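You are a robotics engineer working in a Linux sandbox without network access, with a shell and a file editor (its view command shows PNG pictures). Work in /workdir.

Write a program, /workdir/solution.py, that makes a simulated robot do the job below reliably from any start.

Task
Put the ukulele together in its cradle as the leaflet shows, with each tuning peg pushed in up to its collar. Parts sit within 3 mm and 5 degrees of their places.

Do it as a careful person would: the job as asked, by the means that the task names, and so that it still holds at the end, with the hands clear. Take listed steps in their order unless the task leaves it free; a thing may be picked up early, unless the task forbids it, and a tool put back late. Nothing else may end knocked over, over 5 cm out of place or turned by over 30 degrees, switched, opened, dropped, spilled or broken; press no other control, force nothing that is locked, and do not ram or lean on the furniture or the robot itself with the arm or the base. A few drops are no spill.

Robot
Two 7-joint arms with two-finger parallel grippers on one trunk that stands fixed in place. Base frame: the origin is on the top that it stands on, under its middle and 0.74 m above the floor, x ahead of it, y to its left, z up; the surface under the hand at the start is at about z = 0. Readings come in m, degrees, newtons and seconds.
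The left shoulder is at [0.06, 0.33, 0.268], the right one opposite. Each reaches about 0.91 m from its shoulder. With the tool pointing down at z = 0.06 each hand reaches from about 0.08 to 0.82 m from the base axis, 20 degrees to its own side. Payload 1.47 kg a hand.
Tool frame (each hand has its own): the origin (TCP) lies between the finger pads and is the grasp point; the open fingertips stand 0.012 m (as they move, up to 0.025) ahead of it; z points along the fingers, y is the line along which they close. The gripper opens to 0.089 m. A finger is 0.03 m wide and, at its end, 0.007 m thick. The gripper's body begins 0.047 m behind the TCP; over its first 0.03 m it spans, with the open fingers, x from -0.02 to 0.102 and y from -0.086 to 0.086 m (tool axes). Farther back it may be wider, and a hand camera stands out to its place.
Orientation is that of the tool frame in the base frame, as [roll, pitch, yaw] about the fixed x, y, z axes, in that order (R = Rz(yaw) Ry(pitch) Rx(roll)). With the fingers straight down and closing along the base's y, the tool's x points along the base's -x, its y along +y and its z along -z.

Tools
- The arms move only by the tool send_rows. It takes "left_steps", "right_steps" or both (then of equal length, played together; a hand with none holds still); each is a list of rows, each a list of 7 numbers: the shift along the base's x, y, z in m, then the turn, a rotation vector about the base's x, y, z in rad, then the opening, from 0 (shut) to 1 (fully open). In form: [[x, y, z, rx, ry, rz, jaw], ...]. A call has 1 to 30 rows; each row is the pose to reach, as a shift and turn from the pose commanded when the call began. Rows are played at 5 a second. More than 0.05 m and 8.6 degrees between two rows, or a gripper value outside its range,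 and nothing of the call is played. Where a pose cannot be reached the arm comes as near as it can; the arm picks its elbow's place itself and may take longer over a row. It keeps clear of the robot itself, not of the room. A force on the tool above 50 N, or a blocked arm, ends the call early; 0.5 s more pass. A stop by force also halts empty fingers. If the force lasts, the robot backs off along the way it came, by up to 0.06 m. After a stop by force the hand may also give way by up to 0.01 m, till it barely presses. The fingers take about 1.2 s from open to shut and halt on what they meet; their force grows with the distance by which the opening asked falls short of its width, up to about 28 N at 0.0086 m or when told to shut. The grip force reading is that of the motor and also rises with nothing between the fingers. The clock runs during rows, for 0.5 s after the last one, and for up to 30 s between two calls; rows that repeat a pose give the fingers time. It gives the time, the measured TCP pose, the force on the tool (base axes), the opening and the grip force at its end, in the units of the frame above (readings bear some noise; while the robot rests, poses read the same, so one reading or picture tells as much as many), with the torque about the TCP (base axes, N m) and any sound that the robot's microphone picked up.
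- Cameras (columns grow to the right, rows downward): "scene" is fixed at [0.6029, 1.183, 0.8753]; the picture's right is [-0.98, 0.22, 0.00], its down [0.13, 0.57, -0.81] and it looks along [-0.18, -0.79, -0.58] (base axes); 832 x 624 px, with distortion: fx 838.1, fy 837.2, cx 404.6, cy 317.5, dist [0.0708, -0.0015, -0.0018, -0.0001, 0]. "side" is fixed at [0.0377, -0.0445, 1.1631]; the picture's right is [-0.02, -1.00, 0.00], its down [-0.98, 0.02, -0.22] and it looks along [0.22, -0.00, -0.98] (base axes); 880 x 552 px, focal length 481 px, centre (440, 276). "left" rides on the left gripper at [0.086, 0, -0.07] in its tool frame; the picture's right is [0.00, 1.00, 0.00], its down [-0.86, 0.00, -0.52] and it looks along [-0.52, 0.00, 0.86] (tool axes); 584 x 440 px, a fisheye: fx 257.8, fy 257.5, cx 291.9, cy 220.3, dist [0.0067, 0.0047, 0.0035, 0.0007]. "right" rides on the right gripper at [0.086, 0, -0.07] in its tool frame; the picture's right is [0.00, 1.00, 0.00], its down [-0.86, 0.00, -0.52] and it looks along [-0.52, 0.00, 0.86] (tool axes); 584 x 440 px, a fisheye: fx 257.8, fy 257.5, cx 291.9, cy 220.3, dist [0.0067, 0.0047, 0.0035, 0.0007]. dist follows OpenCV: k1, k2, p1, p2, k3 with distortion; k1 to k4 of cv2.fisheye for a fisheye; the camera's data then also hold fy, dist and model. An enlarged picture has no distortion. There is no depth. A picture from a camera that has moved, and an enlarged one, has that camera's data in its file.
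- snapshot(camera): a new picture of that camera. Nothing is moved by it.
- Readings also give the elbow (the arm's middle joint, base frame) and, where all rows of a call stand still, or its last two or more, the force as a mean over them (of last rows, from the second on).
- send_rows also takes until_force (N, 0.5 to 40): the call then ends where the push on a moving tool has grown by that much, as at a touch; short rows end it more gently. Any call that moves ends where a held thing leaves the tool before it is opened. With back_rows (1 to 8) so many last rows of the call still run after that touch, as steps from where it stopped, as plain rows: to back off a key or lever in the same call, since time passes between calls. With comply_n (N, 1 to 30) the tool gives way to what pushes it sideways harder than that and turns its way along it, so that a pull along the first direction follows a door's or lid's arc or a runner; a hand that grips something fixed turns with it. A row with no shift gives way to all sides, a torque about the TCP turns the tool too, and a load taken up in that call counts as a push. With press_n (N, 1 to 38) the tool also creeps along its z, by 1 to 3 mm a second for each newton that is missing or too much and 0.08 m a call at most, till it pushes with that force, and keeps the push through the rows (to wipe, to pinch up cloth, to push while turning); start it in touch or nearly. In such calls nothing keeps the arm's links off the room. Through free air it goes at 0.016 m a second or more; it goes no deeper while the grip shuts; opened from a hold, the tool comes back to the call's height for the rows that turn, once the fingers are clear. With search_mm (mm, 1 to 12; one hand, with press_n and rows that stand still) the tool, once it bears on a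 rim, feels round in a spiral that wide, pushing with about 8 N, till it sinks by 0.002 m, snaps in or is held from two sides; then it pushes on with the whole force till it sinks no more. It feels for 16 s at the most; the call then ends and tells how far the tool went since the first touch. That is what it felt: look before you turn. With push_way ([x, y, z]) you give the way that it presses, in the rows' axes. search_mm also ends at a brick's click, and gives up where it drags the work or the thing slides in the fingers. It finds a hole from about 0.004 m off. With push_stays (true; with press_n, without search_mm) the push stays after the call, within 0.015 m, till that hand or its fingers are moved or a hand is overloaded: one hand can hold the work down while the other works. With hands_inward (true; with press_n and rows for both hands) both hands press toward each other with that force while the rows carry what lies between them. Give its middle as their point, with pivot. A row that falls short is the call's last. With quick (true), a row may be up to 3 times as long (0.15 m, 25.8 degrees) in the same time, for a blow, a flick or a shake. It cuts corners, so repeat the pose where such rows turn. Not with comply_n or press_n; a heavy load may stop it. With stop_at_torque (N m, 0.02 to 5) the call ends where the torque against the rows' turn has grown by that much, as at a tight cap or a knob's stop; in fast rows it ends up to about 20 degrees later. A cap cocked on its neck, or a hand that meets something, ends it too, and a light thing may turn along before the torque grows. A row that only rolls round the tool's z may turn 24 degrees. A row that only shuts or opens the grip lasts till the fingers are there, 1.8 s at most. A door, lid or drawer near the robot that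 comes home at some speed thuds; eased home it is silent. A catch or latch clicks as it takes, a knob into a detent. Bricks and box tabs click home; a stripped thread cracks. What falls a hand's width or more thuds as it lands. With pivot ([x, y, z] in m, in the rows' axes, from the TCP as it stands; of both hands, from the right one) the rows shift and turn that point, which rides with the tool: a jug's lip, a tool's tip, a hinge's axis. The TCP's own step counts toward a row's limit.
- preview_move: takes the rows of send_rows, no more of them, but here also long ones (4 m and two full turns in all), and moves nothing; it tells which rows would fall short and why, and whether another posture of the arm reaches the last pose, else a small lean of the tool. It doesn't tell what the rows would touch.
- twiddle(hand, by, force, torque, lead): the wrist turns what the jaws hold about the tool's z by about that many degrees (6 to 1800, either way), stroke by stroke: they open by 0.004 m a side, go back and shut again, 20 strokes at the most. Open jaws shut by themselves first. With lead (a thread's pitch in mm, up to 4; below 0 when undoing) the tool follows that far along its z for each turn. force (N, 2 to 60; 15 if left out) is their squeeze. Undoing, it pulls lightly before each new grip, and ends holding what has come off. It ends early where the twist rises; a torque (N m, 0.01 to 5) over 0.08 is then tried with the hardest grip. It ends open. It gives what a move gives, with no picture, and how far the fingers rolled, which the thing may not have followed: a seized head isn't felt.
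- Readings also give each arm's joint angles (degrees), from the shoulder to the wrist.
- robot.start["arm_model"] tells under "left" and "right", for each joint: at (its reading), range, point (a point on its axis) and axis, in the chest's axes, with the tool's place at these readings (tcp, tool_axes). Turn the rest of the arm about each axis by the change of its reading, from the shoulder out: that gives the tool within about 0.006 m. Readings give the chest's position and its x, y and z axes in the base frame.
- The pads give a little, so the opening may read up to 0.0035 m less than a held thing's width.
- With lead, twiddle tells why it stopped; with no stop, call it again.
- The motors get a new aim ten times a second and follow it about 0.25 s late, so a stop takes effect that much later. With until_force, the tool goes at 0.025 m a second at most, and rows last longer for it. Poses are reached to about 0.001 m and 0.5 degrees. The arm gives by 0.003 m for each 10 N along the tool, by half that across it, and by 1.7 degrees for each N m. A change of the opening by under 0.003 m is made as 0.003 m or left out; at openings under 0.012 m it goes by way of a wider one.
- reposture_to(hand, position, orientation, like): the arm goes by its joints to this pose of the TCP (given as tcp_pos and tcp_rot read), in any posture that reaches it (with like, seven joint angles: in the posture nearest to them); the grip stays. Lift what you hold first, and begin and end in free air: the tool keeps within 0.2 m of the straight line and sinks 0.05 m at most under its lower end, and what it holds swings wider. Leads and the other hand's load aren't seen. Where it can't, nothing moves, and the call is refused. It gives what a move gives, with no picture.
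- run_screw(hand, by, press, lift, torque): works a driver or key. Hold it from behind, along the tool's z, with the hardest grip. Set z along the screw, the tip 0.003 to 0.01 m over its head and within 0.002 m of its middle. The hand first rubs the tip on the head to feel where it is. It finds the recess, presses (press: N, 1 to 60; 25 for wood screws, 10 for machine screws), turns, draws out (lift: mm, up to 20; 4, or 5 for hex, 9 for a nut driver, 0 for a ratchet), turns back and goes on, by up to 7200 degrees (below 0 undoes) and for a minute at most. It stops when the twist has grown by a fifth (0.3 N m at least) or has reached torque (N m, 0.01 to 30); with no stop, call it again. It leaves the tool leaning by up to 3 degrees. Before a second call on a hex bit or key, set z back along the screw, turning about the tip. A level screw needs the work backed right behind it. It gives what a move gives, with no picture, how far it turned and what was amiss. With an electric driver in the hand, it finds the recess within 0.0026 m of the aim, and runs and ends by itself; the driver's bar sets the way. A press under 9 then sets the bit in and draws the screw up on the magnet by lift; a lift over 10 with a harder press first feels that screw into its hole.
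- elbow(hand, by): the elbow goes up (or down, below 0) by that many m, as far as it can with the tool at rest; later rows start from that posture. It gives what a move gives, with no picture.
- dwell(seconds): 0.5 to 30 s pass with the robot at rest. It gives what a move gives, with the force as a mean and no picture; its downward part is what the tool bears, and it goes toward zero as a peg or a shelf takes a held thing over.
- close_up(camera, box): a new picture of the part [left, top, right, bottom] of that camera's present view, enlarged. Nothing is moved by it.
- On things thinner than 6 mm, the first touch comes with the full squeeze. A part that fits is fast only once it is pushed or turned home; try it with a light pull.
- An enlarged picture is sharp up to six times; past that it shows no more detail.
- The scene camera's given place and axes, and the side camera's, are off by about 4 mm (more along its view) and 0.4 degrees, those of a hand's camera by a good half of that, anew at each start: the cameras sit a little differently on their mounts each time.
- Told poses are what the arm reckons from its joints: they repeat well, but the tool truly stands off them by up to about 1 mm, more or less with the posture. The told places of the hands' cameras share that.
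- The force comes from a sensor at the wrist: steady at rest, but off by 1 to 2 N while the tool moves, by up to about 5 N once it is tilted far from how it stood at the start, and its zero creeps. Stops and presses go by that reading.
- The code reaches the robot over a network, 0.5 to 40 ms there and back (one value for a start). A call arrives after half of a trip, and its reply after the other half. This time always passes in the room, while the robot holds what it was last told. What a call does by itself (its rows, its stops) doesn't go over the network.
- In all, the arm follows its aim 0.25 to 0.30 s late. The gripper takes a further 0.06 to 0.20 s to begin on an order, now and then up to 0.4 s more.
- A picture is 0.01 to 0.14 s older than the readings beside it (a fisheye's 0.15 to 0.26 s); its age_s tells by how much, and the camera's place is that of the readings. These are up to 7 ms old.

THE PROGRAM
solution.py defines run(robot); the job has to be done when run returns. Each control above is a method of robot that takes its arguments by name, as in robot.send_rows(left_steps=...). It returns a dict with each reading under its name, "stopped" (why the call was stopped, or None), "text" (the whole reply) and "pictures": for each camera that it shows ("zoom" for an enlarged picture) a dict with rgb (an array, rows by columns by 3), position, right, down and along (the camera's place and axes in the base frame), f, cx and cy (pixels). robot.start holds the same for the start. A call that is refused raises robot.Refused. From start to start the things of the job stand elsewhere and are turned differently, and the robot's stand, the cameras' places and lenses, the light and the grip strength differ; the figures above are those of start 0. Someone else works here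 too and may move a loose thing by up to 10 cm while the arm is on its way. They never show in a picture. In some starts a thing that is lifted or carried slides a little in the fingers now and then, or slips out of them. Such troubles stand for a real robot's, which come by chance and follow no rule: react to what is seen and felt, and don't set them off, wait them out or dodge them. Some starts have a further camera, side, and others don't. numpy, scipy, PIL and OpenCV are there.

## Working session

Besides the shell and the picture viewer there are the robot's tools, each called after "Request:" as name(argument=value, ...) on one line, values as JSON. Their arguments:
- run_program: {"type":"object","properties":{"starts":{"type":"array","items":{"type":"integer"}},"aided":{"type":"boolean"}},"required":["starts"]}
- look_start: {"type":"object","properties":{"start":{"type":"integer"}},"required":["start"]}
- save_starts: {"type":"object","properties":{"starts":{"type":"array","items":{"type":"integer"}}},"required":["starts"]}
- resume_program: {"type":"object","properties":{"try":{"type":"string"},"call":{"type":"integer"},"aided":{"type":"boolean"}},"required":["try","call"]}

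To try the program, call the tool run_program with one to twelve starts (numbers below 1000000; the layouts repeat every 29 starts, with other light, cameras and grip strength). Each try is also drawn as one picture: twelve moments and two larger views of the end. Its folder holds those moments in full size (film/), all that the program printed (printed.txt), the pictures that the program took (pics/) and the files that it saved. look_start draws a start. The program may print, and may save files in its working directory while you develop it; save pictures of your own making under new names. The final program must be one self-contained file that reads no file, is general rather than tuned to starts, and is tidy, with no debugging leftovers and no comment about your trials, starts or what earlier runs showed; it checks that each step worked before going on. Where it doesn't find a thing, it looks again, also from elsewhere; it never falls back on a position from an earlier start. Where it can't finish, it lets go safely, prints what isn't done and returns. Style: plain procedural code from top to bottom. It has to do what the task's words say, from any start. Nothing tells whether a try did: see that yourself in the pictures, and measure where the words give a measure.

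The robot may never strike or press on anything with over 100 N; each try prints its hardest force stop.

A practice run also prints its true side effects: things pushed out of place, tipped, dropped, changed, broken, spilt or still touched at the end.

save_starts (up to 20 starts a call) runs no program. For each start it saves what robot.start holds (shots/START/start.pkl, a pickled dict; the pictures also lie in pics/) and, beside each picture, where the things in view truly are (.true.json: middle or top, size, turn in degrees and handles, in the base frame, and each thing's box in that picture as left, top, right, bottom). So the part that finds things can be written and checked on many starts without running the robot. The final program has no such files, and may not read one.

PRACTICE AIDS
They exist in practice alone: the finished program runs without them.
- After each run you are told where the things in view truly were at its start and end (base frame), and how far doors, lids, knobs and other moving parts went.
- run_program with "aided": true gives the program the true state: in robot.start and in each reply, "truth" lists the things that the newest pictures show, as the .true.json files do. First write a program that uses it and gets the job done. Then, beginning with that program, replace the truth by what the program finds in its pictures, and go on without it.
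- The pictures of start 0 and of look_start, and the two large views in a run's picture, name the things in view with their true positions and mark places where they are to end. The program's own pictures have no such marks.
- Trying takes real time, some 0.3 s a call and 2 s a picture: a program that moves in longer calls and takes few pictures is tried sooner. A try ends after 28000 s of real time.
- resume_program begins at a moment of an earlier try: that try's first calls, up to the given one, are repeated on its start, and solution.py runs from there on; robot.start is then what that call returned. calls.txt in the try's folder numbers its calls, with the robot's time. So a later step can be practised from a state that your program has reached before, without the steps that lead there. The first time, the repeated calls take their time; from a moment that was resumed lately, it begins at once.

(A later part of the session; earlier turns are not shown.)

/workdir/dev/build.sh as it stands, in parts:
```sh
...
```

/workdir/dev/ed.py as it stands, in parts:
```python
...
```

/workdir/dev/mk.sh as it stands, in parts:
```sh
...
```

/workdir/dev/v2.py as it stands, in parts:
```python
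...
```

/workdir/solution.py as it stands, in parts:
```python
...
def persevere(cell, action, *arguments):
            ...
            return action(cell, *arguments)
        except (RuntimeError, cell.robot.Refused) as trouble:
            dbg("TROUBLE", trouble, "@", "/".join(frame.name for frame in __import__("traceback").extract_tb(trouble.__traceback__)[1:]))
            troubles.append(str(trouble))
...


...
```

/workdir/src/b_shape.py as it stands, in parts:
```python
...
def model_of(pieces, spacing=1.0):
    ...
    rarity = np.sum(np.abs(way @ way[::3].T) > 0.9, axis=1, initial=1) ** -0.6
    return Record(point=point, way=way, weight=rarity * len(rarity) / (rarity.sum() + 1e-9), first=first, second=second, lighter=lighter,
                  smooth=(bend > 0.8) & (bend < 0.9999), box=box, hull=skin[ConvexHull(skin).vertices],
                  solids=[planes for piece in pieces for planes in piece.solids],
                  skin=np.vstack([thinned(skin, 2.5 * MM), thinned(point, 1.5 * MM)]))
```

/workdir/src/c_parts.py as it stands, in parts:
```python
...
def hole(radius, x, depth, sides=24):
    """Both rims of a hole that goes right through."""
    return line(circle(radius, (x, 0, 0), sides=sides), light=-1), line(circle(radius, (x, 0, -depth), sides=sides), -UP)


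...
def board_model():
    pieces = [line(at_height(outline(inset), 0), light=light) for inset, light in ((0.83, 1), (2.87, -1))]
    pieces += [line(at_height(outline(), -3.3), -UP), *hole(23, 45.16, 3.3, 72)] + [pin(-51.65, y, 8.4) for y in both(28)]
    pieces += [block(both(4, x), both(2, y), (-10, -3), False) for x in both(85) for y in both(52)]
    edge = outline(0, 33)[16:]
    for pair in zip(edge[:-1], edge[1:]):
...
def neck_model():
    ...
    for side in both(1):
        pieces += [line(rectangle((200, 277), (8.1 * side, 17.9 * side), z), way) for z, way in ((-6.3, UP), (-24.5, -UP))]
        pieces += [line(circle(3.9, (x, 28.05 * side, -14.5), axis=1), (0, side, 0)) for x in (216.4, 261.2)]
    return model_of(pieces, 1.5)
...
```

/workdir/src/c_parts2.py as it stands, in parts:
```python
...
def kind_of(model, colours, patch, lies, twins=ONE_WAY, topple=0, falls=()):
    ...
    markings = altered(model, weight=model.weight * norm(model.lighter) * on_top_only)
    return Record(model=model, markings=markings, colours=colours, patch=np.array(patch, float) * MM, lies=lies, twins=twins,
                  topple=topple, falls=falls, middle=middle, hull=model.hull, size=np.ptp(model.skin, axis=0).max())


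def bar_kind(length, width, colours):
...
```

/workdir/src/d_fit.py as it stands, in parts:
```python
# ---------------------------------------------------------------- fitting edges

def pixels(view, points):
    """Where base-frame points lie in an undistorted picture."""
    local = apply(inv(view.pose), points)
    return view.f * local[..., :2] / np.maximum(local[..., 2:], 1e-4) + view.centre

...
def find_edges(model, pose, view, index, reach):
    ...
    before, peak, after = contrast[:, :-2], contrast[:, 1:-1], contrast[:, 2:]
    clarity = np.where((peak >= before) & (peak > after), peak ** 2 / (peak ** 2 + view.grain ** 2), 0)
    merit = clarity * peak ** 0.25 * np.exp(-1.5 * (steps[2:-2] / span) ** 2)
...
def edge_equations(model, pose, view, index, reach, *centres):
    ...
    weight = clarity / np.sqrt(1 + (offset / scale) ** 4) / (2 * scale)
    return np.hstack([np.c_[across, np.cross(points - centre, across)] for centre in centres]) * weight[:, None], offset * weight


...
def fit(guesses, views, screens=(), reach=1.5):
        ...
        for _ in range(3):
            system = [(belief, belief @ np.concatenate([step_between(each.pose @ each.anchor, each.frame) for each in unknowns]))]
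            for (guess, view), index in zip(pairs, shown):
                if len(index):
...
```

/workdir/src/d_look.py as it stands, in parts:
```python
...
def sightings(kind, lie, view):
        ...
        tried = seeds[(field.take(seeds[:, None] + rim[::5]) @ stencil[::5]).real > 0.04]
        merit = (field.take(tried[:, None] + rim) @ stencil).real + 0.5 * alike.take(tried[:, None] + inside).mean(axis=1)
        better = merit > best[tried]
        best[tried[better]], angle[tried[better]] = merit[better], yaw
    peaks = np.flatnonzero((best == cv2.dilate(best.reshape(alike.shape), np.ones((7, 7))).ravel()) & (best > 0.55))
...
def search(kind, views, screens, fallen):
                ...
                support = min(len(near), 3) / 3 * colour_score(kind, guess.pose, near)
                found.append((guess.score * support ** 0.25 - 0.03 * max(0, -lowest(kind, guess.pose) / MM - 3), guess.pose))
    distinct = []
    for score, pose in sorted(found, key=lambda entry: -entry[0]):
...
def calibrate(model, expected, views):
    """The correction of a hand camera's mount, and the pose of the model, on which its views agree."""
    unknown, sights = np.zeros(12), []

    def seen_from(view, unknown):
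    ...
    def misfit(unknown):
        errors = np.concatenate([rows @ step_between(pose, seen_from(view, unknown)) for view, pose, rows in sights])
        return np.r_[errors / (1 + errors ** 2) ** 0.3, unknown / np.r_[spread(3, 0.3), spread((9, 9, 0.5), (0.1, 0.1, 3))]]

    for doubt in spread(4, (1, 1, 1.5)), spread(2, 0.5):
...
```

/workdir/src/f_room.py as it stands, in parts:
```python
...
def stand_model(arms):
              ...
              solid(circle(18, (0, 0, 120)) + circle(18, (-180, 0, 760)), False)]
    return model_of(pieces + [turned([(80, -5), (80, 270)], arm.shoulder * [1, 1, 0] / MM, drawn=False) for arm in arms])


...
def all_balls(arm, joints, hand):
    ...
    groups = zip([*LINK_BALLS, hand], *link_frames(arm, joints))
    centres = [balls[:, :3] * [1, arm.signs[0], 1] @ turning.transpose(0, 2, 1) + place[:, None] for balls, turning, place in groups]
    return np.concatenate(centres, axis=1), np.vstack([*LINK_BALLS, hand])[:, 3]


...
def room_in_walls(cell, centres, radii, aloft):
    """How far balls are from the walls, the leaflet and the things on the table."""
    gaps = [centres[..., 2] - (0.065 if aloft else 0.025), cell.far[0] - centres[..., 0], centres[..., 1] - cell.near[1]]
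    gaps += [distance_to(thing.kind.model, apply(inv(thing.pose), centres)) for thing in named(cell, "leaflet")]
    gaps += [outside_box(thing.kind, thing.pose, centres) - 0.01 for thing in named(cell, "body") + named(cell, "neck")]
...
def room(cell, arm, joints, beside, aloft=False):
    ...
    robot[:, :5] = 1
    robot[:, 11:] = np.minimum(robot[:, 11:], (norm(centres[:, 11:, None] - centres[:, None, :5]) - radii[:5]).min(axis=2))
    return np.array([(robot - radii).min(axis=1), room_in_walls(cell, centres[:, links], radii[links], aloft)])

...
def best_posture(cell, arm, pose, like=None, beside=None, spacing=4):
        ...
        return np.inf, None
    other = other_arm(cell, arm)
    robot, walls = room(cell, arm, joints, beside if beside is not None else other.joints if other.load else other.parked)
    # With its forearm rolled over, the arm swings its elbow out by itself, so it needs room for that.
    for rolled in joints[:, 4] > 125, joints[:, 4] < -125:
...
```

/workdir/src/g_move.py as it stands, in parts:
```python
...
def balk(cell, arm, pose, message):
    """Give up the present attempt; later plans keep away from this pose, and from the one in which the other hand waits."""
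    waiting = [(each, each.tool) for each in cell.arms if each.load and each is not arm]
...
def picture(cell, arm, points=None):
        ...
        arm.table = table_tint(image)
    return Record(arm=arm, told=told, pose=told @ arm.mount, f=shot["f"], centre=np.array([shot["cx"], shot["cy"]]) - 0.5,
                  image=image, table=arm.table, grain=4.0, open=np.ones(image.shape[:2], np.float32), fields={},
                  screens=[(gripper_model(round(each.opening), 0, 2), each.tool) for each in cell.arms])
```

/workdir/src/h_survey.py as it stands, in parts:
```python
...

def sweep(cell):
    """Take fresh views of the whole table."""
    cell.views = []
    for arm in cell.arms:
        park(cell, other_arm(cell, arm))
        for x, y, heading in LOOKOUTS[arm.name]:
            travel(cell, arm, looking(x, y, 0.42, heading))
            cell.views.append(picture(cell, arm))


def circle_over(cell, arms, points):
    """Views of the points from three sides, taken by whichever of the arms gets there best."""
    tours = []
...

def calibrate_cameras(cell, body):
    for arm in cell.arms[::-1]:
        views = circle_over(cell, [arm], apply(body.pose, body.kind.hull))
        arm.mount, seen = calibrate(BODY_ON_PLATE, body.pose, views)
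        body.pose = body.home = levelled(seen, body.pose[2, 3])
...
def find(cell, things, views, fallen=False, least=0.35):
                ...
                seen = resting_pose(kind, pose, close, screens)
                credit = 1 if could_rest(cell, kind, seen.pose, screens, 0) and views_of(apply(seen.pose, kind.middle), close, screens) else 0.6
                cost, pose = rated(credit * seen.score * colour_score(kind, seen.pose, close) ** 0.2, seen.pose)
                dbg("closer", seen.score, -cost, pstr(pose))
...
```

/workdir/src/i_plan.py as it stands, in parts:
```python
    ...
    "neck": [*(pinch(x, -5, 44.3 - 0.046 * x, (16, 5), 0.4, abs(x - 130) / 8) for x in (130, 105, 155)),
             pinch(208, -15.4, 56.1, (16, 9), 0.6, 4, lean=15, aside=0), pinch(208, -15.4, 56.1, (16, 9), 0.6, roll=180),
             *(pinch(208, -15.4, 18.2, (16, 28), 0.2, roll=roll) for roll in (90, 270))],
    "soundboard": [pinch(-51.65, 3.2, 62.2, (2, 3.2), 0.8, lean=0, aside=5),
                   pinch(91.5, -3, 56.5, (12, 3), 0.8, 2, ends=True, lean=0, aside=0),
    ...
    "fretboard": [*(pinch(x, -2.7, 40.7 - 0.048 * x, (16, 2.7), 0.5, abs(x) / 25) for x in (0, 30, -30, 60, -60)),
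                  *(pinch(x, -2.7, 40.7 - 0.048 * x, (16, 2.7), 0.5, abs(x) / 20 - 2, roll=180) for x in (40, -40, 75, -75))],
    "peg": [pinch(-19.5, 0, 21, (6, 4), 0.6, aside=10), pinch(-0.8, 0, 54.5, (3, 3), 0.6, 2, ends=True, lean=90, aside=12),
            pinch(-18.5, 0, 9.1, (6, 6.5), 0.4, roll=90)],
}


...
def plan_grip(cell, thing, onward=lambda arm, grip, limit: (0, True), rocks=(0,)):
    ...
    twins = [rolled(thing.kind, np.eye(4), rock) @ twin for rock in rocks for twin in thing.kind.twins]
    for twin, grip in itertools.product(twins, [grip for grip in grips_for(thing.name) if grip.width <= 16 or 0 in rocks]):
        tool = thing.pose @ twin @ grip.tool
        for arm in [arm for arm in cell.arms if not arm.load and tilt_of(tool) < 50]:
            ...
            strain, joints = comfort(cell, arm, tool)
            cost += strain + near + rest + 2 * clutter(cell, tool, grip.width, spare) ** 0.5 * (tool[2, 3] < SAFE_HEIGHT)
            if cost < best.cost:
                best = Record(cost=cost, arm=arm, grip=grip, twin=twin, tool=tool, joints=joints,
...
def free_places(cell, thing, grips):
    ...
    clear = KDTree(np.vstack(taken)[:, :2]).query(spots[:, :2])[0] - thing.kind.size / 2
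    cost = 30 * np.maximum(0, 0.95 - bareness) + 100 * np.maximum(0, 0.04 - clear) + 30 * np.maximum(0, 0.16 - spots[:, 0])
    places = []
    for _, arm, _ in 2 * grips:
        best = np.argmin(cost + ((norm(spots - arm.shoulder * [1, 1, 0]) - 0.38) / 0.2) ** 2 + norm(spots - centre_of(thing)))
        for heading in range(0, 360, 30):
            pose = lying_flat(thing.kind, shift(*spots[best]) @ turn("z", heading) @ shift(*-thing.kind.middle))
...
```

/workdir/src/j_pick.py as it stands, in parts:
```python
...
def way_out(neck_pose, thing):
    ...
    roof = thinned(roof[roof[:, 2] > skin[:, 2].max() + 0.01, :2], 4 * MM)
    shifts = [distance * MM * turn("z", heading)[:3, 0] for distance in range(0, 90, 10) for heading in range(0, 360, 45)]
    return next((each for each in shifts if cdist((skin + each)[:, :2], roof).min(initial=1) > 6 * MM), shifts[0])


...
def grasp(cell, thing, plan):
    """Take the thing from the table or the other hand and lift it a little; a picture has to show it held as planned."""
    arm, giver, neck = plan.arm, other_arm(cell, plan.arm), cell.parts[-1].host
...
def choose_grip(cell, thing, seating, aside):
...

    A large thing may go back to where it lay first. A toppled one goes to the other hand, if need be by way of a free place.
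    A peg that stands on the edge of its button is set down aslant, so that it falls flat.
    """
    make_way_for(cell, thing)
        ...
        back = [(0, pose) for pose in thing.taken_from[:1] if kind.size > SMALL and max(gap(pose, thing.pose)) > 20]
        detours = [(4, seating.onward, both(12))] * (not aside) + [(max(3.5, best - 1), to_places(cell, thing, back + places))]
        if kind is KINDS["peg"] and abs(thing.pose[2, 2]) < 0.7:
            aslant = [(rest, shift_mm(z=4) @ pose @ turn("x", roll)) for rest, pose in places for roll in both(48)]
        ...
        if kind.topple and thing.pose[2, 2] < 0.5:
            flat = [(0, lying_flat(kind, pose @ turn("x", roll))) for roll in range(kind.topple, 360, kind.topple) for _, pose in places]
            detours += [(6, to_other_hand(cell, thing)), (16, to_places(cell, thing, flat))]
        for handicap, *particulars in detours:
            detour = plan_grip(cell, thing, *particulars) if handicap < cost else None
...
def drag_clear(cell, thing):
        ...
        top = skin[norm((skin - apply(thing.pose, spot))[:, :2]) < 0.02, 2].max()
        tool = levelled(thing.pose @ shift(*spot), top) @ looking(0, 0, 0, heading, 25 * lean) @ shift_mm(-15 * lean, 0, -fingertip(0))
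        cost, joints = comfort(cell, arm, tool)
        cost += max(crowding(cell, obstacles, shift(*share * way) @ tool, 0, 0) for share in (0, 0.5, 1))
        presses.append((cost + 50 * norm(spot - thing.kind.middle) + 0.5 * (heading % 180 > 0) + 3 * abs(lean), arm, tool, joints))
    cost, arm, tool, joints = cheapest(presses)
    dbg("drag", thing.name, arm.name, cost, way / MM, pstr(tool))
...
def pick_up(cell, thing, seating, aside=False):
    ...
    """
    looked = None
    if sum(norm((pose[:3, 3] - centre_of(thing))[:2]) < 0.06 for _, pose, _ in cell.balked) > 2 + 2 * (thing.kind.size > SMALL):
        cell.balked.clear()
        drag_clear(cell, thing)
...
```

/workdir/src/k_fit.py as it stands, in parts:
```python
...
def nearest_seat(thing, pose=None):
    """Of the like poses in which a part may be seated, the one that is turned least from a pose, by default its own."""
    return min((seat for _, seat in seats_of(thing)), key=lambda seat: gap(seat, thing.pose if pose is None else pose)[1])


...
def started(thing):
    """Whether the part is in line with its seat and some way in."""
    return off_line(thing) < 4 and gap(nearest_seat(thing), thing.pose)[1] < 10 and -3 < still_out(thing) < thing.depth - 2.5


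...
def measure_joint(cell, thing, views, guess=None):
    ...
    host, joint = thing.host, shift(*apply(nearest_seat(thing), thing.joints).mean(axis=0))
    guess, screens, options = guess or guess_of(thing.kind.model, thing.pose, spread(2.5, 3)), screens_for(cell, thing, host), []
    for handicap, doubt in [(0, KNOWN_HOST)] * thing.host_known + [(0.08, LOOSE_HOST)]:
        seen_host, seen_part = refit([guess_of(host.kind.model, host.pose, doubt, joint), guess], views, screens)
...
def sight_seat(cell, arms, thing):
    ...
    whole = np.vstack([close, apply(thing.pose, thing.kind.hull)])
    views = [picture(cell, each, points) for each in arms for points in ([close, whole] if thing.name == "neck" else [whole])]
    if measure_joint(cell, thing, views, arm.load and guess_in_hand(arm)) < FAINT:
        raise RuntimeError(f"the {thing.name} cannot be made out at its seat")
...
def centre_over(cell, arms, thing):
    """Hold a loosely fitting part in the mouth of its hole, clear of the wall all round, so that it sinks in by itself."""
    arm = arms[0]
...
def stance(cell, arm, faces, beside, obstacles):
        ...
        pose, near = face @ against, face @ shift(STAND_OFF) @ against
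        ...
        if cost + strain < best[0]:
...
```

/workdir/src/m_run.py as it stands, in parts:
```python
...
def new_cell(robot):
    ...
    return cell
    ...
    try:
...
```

```bash
cd /workdir/dev; cp -r ../src ../tmp/src_pre_tidy; cat > e1.py <<'E'
from ed import *
sub('''    return Record(point=point, way=way, weight=rarity * len(rarity) / (rarity.sum() + 1e-9), first=first, second=second, lighter=lighter,
                  smooth=(bend > 0.8) & (bend < 0.9999), box=box, hull=skin[ConvexHull(skin).vertices],
                  solids=[planes for piece in pieces for planes in piece.solids],
''','''    return Record(point=point, way=way, first=first, second=second, lighter=lighter,
                  weight=rarity * len(rarity) / (rarity.sum() + 1e-9), smooth=(bend > 0.8) & (bend < 0.9999),
                  solids=[planes for piece in pieces for planes in piece.solids],
                  box=box, hull=skin[ConvexHull(skin).vertices],
''')
sub('''    return line(circle(radius, (x, 0, 0), sides=sides), light=-1), line(circle(radius, (x, 0, -depth), sides=sides), -UP)
''','''    top, bottom = (circle(radius, (x, 0, z), sides=sides) for z in (0, -depth))
    return line(top, light=-1), line(bottom, -UP)
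''')
sub('''    pieces += [line(at_height(outline(), -3.3), -UP), *hole(23, 45.16, 3.3, 72)] + [pin(-51.65, y, 8.4) for y in both(28)]
''','''    pieces += [line(at_height(outline(), -3.3), -UP), *hole(23, 45.16, 3.3, 72)]
    pieces += [pin(-51.65, y, 8.4) for y in both(28)]
''')
sub('''        pieces += [line(rectangle((200, 277), (8.1 * side, 17.9 * side), z), way) for z, way in ((-6.3, UP), (-24.5, -UP))]
''','''        slot = (200, 277), (8.1 * side, 17.9 * side)
        pieces += [line(rectangle(*slot, -6.3)), line(rectangle(*slot, -24.5), -UP)]
''')
sub('''    return Record(model=model, markings=markings, colours=colours, patch=np.array(patch, float) * MM, lies=lies, twins=twins,
                  topple=topple, falls=falls, middle=middle, hull=model.hull, size=np.ptp(model.skin, axis=0).max())
''','''    return Record(model=model, markings=markings, colours=colours, patch=np.array(patch, float) * MM,
                  lies=lies, twins=twins, topple=topple, falls=falls,
                  middle=middle, hull=model.hull, size=np.ptp(model.skin, axis=0).max())
''')
sub('''    return np.hstack([np.c_[across, np.cross(points - centre, across)] for centre in centres]) * weight[:, None], offset * weight
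''','''    rows = np.hstack([np.c_[across, np.cross(points - centre, across)] for centre in centres])
    return rows * weight[:, None], offset * weight
''')
sub('''            system = [(belief, belief @ np.concatenate([step_between(each.pose @ each.anchor, each.frame) for each in unknowns]))]
''','''            back = np.concatenate([step_between(each.pose @ each.anchor, each.frame) for each in unknowns])
            system = [(belief, belief @ back)]
''')
sub('''        merit = (field.take(tried[:, None] + rim) @ stencil).real + 0.5 * alike.take(tried[:, None] + inside).mean(axis=1)
''','''        merit = (field.take(tried[:, None] + rim) @ stencil).real
        merit += 0.5 * alike.take(tried[:, None] + inside).mean(axis=1)
''')
sub('''                found.append((guess.score * support ** 0.25 - 0.03 * max(0, -lowest(kind, guess.pose) / MM - 3), guess.pose))
''','''                sunk = max(0, -lowest(kind, guess.pose) / MM - 3)
                found.append((guess.score * support ** 0.25 - 0.03 * sunk, guess.pose))
''')
sub('''        return np.r_[errors / (1 + errors ** 2) ** 0.3, unknown / np.r_[spread(3, 0.3), spread((9, 9, 0.5), (0.1, 0.1, 3))]]
''','''        return np.r_[errors / (1 + errors ** 2) ** 0.3, unknown / leeway]
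''')
sub('''    unknown, sights = np.zeros(12), []
''','''    unknown, leeway, sights = np.zeros(12), np.r_[spread(3, 0.3), spread((9, 9, 0.5), (0.1, 0.1, 3))], []
''')
sub('''    return model_of(pieces + [turned([(80, -5), (80, 270)], arm.shoulder * [1, 1, 0] / MM, drawn=False) for arm in arms])
''','''    pieces += [turned([(80, -5), (80, 270)], arm.shoulder * [1, 1, 0] / MM, drawn=False) for arm in arms]
    return model_of(pieces)
''')
sub('''    centres = [balls[:, :3] * [1, arm.signs[0], 1] @ turning.transpose(0, 2, 1) + place[:, None] for balls, turning, place in groups]
''','''    centres = [balls[:, :3] * [1, arm.signs[0], 1] @ turning.transpose(0, 2, 1) + place[:, None]
               for balls, turning, place in groups]
''')
sub('''    gaps = [centres[..., 2] - (0.065 if aloft else 0.025), cell.far[0] - centres[..., 0], centres[..., 1] - cell.near[1]]
''','''    x, y, z = np.moveaxis(centres, -1, 0)
    gaps = [cell.far[0] - x, y - cell.near[1], z - (0.065 if aloft else 0.025)]
''')
sub('''    robot[:, 11:] = np.minimum(robot[:, 11:], (norm(centres[:, 11:, None] - centres[:, None, :5]) - radii[:5]).min(axis=2))
''','''    own_shoulder = (norm(centres[:, 11:, None] - centres[:, None, :5]) - radii[:5]).min(axis=2)
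    robot[:, 11:] = np.minimum(robot[:, 11:], own_shoulder)
''')
sub('''    other = other_arm(cell, arm)
    robot, walls = room(cell, arm, joints, beside if beside is not None else other.joints if other.load else other.parked)
''','''    if beside is None:
        other = other_arm(cell, arm)
        beside = other.joints if other.load else other.parked
    robot, walls = room(cell, arm, joints, beside)
''')
sub('''Give up the present attempt; later plans keep away from this pose, and from the one in which the other hand waits.''','''Give up the present attempt; later plans keep away from this pose, and from that of a waiting loaded hand.''')
sub('''    return Record(arm=arm, told=told, pose=told @ arm.mount, f=shot["f"], centre=np.array([shot["cx"], shot["cy"]]) - 0.5,
                  image=image, table=arm.table, grain=4.0, open=np.ones(image.shape[:2], np.float32), fields={},
''','''    return Record(arm=arm, told=told, pose=told @ arm.mount, f=shot["f"],
                  centre=np.array([shot["cx"], shot["cy"]]) - 0.5, image=image, table=arm.table,
                  open=np.ones(image.shape[:2], np.float32), fields={},
''')
sub("view.grain ** 2","GRAIN ** 2")
sub('''- fitting edges

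''','''- fitting edges

GRAIN = 4.0


''')
sub('''                credit = 1 if could_rest(cell, kind, seen.pose, screens, 0) and views_of(apply(seen.pose, kind.middle), close, screens) else 0.6
''','''                shown = views_of(apply(seen.pose, kind.middle), close, screens)
                credit = 1 if shown and could_rest(cell, kind, seen.pose, screens, 0) else 0.6
''')
sub('''             pinch(208, -15.4, 56.1, (16, 9), 0.6, 4, lean=15, aside=0), pinch(208, -15.4, 56.1, (16, 9), 0.6, roll=180),
''','''             pinch(208, -15.4, 56.1, (16, 9), 0.6, 4, lean=15, aside=0),
             pinch(208, -15.4, 56.1, (16, 9), 0.6, roll=180),
''')
sub('''                  *(pinch(x, -2.7, 40.7 - 0.048 * x, (16, 2.7), 0.5, abs(x) / 20 - 2, roll=180) for x in (40, -40, 75, -75))],
    "peg": [pinch(-19.5, 0, 21, (6, 4), 0.6, aside=10), pinch(-0.8, 0, 54.5, (3, 3), 0.6, 2, ends=True, lean=90, aside=12),
''','''                  *(pinch(x, -2.7, 40.7 - 0.048 * x, (16, 2.7), 0.5, abs(x) / 20 - 2, roll=180)
                    for x in (40, -40, 75, -75))],
    "peg": [pinch(-19.5, 0, 21, (6, 4), 0.6, aside=10),
            pinch(-0.8, 0, 54.5, (3, 3), 0.6, 2, ends=True, lean=90, aside=12),
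''')
sub('''    for twin, grip in itertools.product(twins, [grip for grip in grips_for(thing.name) if grip.width <= 16 or 0 in rocks]):
''','''    grips = [grip for grip in grips_for(thing.name) if grip.width <= 16 or 0 in rocks]
    for twin, grip in itertools.product(twins, grips):
''')
sub('''            cost += strain + near + rest + 2 * clutter(cell, tool, grip.width, spare) ** 0.5 * (tool[2, 3] < SAFE_HEIGHT)
''','''            unseen = clutter(cell, tool, grip.width, spare) * (tool[2, 3] < SAFE_HEIGHT)
            cost += strain + near + rest + 2 * unseen ** 0.5
''')
sub('''    cost = 30 * np.maximum(0, 0.95 - bareness) + 100 * np.maximum(0, 0.04 - clear) + 30 * np.maximum(0, 0.16 - spots[:, 0])
''','''    cost = np.maximum(0, np.c_[0.95 - bareness, 0.04 - clear, 0.16 - spots[:, 0]]) @ [30, 100, 30]
''')
sub('''        best = np.argmin(cost + ((norm(spots - arm.shoulder * [1, 1, 0]) - 0.38) / 0.2) ** 2 + norm(spots - centre_of(thing)))
''','''        reach = norm(spots - arm.shoulder * [1, 1, 0])
        best = np.argmin(cost + ((reach - 0.38) / 0.2) ** 2 + norm(spots - centre_of(thing)))
''')
sub('''    shifts = [distance * MM * turn("z", heading)[:3, 0] for distance in range(0, 90, 10) for heading in range(0, 360, 45)]
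''','''    shifts = [distance * MM * turn("z", heading)[:3, 0]
              for distance in range(0, 90, 10) for heading in range(0, 360, 45)]
''')
sub('''Take the thing from the table or the other hand and lift it a little; a picture has to show it held as planned.''','''Take the thing from the table or the other hand and lift it a little; a picture has to show it well held.''')
sub('''    A large thing may go back to where it lay first. A toppled one goes to the other hand, if need be by way of a free place.
    A peg that stands on the edge of its button is set down aslant, so that it falls flat.
''','''    A large thing may go back to where it lay first. A toppled one goes to the other hand, if need be by way of
    a free place. A peg that stands on the edge of its button is set down aslant, so that it falls flat.
''')
sub('''        detours = [(4, seating.onward, both(12))] * (not aside) + [(max(3.5, best - 1), to_places(cell, thing, back + places))]
''','''        detours = [] if aside else [(4, seating.onward, both(12))]
        detours += [(max(3.5, best - 1), to_places(cell, thing, back + places))]
''')
sub('''            flat = [(0, lying_flat(kind, pose @ turn("x", roll))) for roll in range(kind.topple, 360, kind.topple) for _, pose in places]
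''','''            flat = [(0, lying_flat(kind, pose @ turn("x", roll)))
                    for roll in range(kind.topple, 360, kind.topple) for _, pose in places]
''')
sub('''        tool = levelled(thing.pose @ shift(*spot), top) @ looking(0, 0, 0, heading, 25 * lean) @ shift_mm(-15 * lean, 0, -fingertip(0))
''','''        tips = levelled(thing.pose @ shift(*spot), top) @ looking(0, 0, 0, heading, 25 * lean)
        tool = tips @ shift_mm(-15 * lean, 0, -fingertip(0))
''')
sub('''        presses.append((cost + 50 * norm(spot - thing.kind.middle) + 0.5 * (heading % 180 > 0) + 3 * abs(lean), arm, tool, joints))
''','''        cost += 50 * norm(spot - thing.kind.middle) + 0.5 * (heading % 180 > 0) + 3 * abs(lean)
        presses.append((cost, arm, tool, joints))
''')
sub('''    looked = None
    if sum(norm((pose[:3, 3] - centre_of(thing))[:2]) < 0.06 for _, pose, _ in cell.balked) > 2 + 2 * (thing.kind.size > SMALL):
''','''    looked, failures = None, sum(norm((pose[:3, 3] - centre_of(thing))[:2]) < 0.06 for _, pose, _ in cell.balked)
    if failures > (4 if thing.kind.size > SMALL else 2):
''')
sub('''    return min((seat for _, seat in seats_of(thing)), key=lambda seat: gap(seat, thing.pose if pose is None else pose)[1])
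''','''    pose = thing.pose if pose is None else pose
    return min((seat for _, seat in seats_of(thing)), key=lambda seat: gap(seat, pose)[1])
''')
sub('''    return off_line(thing) < 4 and gap(nearest_seat(thing), thing.pose)[1] < 10 and -3 < still_out(thing) < thing.depth - 2.5
''','''    in_line = off_line(thing) < 4 and gap(nearest_seat(thing), thing.pose)[1] < 10
    return in_line and -3 < still_out(thing) < thing.depth - 2.5
''')
sub('''    guess, screens, options = guess or guess_of(thing.kind.model, thing.pose, spread(2.5, 3)), screens_for(cell, thing, host), []
''','''    guess = guess or guess_of(thing.kind.model, thing.pose, spread(2.5, 3))
    screens, options = screens_for(cell, thing, host), []
''')
sub('''    views = [picture(cell, each, points) for each in arms for points in ([close, whole] if thing.name == "neck" else [whole])]
''','''    subjects = [close, whole] if thing.name == "neck" else [whole]
    views = [picture(cell, each, points) for each in arms for points in subjects]
''')
sub('''Hold a loosely fitting part in the mouth of its hole, clear of the wall all round, so that it sinks in by itself.''','''Hold a loosely fitting part in the mouth of its hole, clear of the wall all round, for it to sink in by itself.''')
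sub('''        cost = handicap + 2 * (face is not faces[0]) + 0.7 * (gap(arm.tool, pose)[1] > 5) + 4 * balks_at(cell, arm, pose)
''','''        cost = handicap + 2 * (face is not faces[0]) + 0.7 * (gap(arm.tool, pose)[1] > 5)
        cost += 4 * balks_at(cell, arm, pose)
''')
sub('''                  stand=stand_model(arms), views=[], balked=[], misses=[], chance=np.random.default_rng(0), first_out=None,
                  near=np.array([-0.1, -0.55]), far=np.array([0.7, 0.7]))
''','''                  stand=stand_model(arms), views=[], balked=[], misses=[], chance=np.random.default_rng(0),
                  first_out=None, near=np.array([-0.1, -0.55]), far=np.array([0.7, 0.7]))
''')
sub('''        print(f"Stopped, because {trouble}. Not fitted:", ", ".join(part.name for part in cell.parts if not part.fitted))
''','''        missing = ", ".join(part.name for part in cell.parts if not part.fitted)
        print(f"Stopped, because {trouble}. Not fitted: {missing or 'none, but the last check is not done'}.")
''')
fn('sweep','''
def sweep(cell):
    """Take fresh views of the whole table; after the first time, from places that vary."""
    scatter, cell.views = np.array([0.025, 0.025, 12]) * bool(cell.views), []
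    for arm in cell.arms:
        park(cell, other_arm(cell, arm))
        for x, y, heading in LOOKOUTS[arm.name]:
            dx, dy, veer = cell.chance.uniform(-scatter, scatter)
            varied = looking(x + dx, y + dy, 0.42, heading + veer)
            travel(cell, arm, varied if best_posture(cell, arm, varied)[0] < 3 else looking(x, y, 0.42, heading))
            cell.views.append(picture(cell, arm))
''')
sub('''def calibrate_cameras(cell, body):
''','''def calibrate_cameras(cell, body):
    if body.strayed:
        raise RuntimeError("the body is nowhere to be seen")
''')
E
python3 e1.py; cd ../src; grep -nE '^.{121,}$' *.py | grep -vE ':\s*dbg(_show)?\(' | cut -d: -f1,2 | tr '\n' ' '; grep -n "grain" *.py ../dev/mock*.py ../dev/v2.py ../dev/u4.py | cut -c1-160; cat ../dev/mock.py | head -150
```

```text
k_fit.py:177 # kinematic stand-in for the robot, with perfect vision: checks planning on all layouts.  mock.py half [layouts] [-v]
from t7 import *
from tab import truth
for _f in sorted(glob.glob('/workdir/src/[e-z]*.py')): exec(compile(open(_f).read(),_f,'exec'))
import time,traceback,warnings;warnings.simplefilter('ignore')
VERB='-v' in sys.argv
OUT=[]
def dbg(*a):
    t=' '.join(str(np.round(x,2).tolist()) if isinstance(x,(np.ndarray,float)) else str(x) for x in a)
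    if VERB: print(t[:200])
    if a[0]=='plan' and len(a)>2 and not sys._getframe(2).f_locals.get('looked',1): pass
    elif a[0]=='plan' and len(a)>2: OUT.append(f"{a[1][:3]}:{a[2][0]}{'' if a[3] in (True,'seat') else '*'+str(a[3])[:1]}{a[4]:.0f}")
    elif a[0]=='stance' and a[2]>5: OUT.append(f'/{a[1][0]}{a[2]:.0f}')
    elif a[0] in ('TROUBLE','plan'): OUT.append("<"+t.replace("TROUBLE ","").replace("install/","").replace("fetch/","")+">")
def dbg_show(*a): pass
class Refused(Exception): pass
class Mock:
    Refused=Refused
    def __init__(s,n):
        s.start=pickle.load(open(f'/workdir/shots/{n}/start.pkl','rb'));s.r={k:v for k,v in s.start.items() if k.startswith(HANDS)};s.n=0;s.held={}
    def put(s,h,T,q):
        s.r[h+'_tcp_pos']=T[:3,3].tolist();s.r[h+'_tcp_rot']=Rotation.from_matrix(T[:3,:3]).as_euler('xyz',degrees=True);s.r[h+'_joint angles']=q
    def arm(s,h): return s.cell.arms[HANDS.index(h)]
    def dwell(s,**k): s.n+=1;return dict(s.r)
    def reposture_to(s,hand,position,orientation,like):
        s.n+=1;T=shift(*position);T[:3,:3]=Rotation.from_euler('xyz',orientation,degrees=True).as_matrix();s.put(hand,T,like);return dict(s.r)
    def send_rows(s,**k):
        s.n+=1;st=None
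        for h in HANDS:
            if h+'_steps' not in k: continue
            a=s.arm(h);R=np.array(k[h+'_steps']);assert len(R)<=30
            d=np.diff(np.vstack([np.zeros(7),R]),axis=0);assert norm(d[:,:3]).max()<=.05 and norm(d[:,3:6]).max()<=8.6*DEG
            T=a.aim;ld=a.load
            if ld is not None and 'until_force' in k:
                P=T@a.hold;S=min((p for _,p in seats_of(ld)),key=lambda p:gap(p,P)[1]);w=S[:3,0] if ld.name=='peg' else -UP;o=(P-S)[:3,3]@w
                if gap(S,P)[0]<15 and o>0: T=shift(*-w*o)@T
                T=shift(z=max(0,-apply(P,ld.kind.hull)[:,2].min()))@T
            J=postures(a,T,0.5)
            if not len(J) or bend_between(a.joints,J).min()>100: st='mock: falls short'
            else: s.put(h,T,J[norm(J-a.joints).argmin()])
            s.r[h+'_opening']=R[-1,6]*.089 if R[-1,6]>0 else s.held.get(h,0)*1e-3
            if R[-1,6]>0: s.held.pop(h,None)
        return dict(s.r,stopped=st)
def true_pose(t):
    n=NAMES[t['name']];k=KINDS[n];yaw=t['yaw']+(90 if n in('brace','bridge','saddle','string guide','peg') else 0);R=turn('z',yaw)
    if n in('saddle','string guide','brace') and t['tilt']>60: R=R@turn('x',90)
    if n=='saddle' and LAY in (1,27): R=turn('z',88)@turn('x',90) if LAY==27 else turn('z',63.3)@turn('x',-90)
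    if n=='peg' and .0135<t['centre'][2]<.0195:
        b=[x for x in truth(LAY) if x['name']=='ukulele body'][0]['centre'];R=R@turn('x',40*np.sign(t['centre'][1]-b[1]+.54))
    if n=='leaflet': return shift(*t['centre'][:2])@R@shift(0,-.0965)
    return shift(*t['centre'])@R@shift(*-k.middle)
def survey(cell):
    cell.robot.cell=cell;tr=truth(LAY);b=[t for t in tr if t['name']=='ukulele body'][0]['centre']
    sweep(cell)
    for t in tr:
        th=[x for x in cell.things if x.name==NAMES[t['name']] and x.pose is None]
        if th: th[0].pose=true_pose(t)
    for x in cell.things:
        if x.name=='rack': x.pose=shift(b[0]+.035,b[1]-.54,.0045)
        if x.name=='holder': x.pose=shift(b[0]-.0855,b[1]-.2305,.012)@turn('z',-90)
        if x.name=='body': x.pose=x.home=shift(b[0],b[1],.06)@turn('z',-90)
    cell.things=[x for x in cell.things if x.pose is not None]
    for x in cell.things: x.strayed=False
    cell.near=np.array([-.06,b[1]-.755]);cell.far=np.array([b[0]+.45,b[1]+.47])
    g=np.array(corners(np.arange(-6,int(cell.far[0]*100))/100,np.arange(int(cell.near[1]*100),int(cell.far[1]*100))/100,[0]))
    occ=np.vstack([apply(p,thinned(m.skin,.008)) for m,p in screens_for(cell)]+[corners([b[0]+.155],np.arange(b[1]-.42,b[1]+.12,.005),[0])])
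    from scipy.spatial import cKDTree
    cell.bare=g[(cKDTree(occ[:,:2]).query(g[:,:2])[0]>.008)&(cdist(g[:,:2],[(0,0),(.06,.33),(.06,-.33)]).min(1)>.065)]
    for a in cell.arms[::-1]: circle_over(cell,[a],apply(named(cell,'body')[0].pose,KINDS['body'].hull))
    circle_over(cell,cell.arms,apply(named(cell,'rack')[0].pose,KINDS['rack'].hull))
def picture(*a,**k): return None
def locate(*a,**k): pass
def clutter(*a): return 0
def refit(g,*a): return [altered(x,score=1) for x in g]
def squeeze(cell,arms,peg,distance,most,post=None): glide(cell,arms[0],shift(*way_in(peg)*min(distance,still_out(peg))*MM)@arms[0].aim)
def sight_seat(*a,**k): pass
_set_jaw=set_jaw
def set_jaw(cell,arm,opening):
    f=sys._getframe(1).f_locals
    if opening==0 and 'width' in f: cell.robot.held[arm.name]=f['width']
    _set_jaw(cell,arm,opening)
if os.path.exists('/workdir/dev/mock_extra.py'): exec(open('/workdir/dev/mock_extra.py').read())
if __name__=='__main__':
  lays=[int(a) for a in sys.argv[2:] if a.isdigit()] or range(29)
  for LAY in lays[int(sys.argv[1])::2]:
    OUT.clear();t0=time.time();m=Mock(LAY)
    try: run(m)
    except Exception: print(traceback.format_exc()[-600:])
    print(LAY,f'{time.time()-t0:.0f}s',m.n,' '.join(k for k,_ in itertools.groupby(OUT))[:400],flush=True)
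```

```bash
cd /workdir/dev; cat > e1.py <<'E'
from ed import *
sub('''Hold a loosely fitting part in the mouth of its hole, clear of the wall all round, for it to sink in by itself.''','''Hold a loose-fitting part in the mouth of its hole, clear of the wall all round, to let it sink in by itself.''')
sub("        except (RuntimeError, cell.robot.Refused) as trouble:\n            dbg","        except (RuntimeError, ValueError, IndexError, cell.robot.Refused) as trouble:\n            dbg")
E
python3 e1.py; ./build.sh; cat > unused.py <<'E'
import ast,collections,re
s=open('/workdir/solution.py').read();t=ast.parse(s)
names=collections.Counter(n.id for n in ast.walk(t) if isinstance(n,ast.Name) and isinstance(n.ctx,ast.Load))
for n in t.body:
    ds=[n.name] if isinstance(n,ast.FunctionDef) else [x.id for tt in n.targets for x in ast.walk(tt) if isinstance(x,ast.Name)] if isinstance(n,ast.Assign) else [(a.asname or a.name).split('.')[0] for a in n.names] if isinstance(n,(ast.Import,ast.ImportFrom)) else []
    for d in ds:
        if not names[d]: print('unused',d)
import builtins
top={d for n in t.body for d in ([n.name] if isinstance(n,(ast.FunctionDef,ast.ClassDef)) else [x.id for tt in n.targets for x in ast.walk(tt) if isinstance(x,ast.Name)] if isinstance(n,ast.Assign) else [(a.asname or a.name).split('.')[0] for a in n.names] if isinstance(n,(ast.Import,ast.ImportFrom)) else [])}
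for f in [n for n in t.body if isinstance(n,ast.FunctionDef)]:
    st={x.id for x in ast.walk(f) if isinstance(x,ast.Name) and isinstance(x.ctx,ast.Store)}|{x.arg for x in ast.walk(f) if isinstance(x,ast.arg)}|{x.name for x in ast.walk(f) if isinstance(x,(ast.FunctionDef,ast.ExceptHandler)) and x is not f and x.name}
    ld={x.id for x in ast.walk(f) if isinstance(x,ast.Name) and isinstance(x.ctx,ast.Load)}
    for d in st-ld-{'_'}: print('unused local',f.name,d)
    for d in ld-st-top-set(dir(builtins)): print('undefined',f.name,d)
at=collections.Counter(n.attr for n in ast.walk(t) if isinstance(n,ast.Attribute) and isinstance(n.ctx,ast.Load))
for n in ast.walk(t):
    if isinstance(n,ast.Call) and getattr(n.func,'id','') in('Record','altered'):
        for k in n.keywords:
            if k.arg and not at[k.arg]: print('unused field',k.arg)
E
./build.sh final; python3 unused.py; ./build.sh; time ./mk.sh 9 10
```

```text
2537 solution.py
2429 solution.py
unused run
unused local plan_grip limit
2537 solution.py
9 85s 693 bra:l3 str:r*d5 nec:l2 sou:l4 ros:r1 bri:r2 sad:r4 str:l4 fre:r3 peg:l2 peg:r9 /l9 peg:r9 peg:r*d11 peg:r4
10 83s 672 bra:l7 nec:r3 sou:l4 ros:r1 bri:l4 sad:l6 str:r4 fre:l4 peg:l4 peg:l3 peg:l4 peg:l*d5 peg:r4
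real	1m27.144s
user	2m49.529s
sys	0m1.187s
```

```bash
cd /workdir; dev/build.sh; rm -rf tmp/src_034; cp -r src tmp/src_034; df -h /workdir | tail -1
```

```text
2537 solution.py
/dev/vda        252G  2.1G   80G   3% /
```

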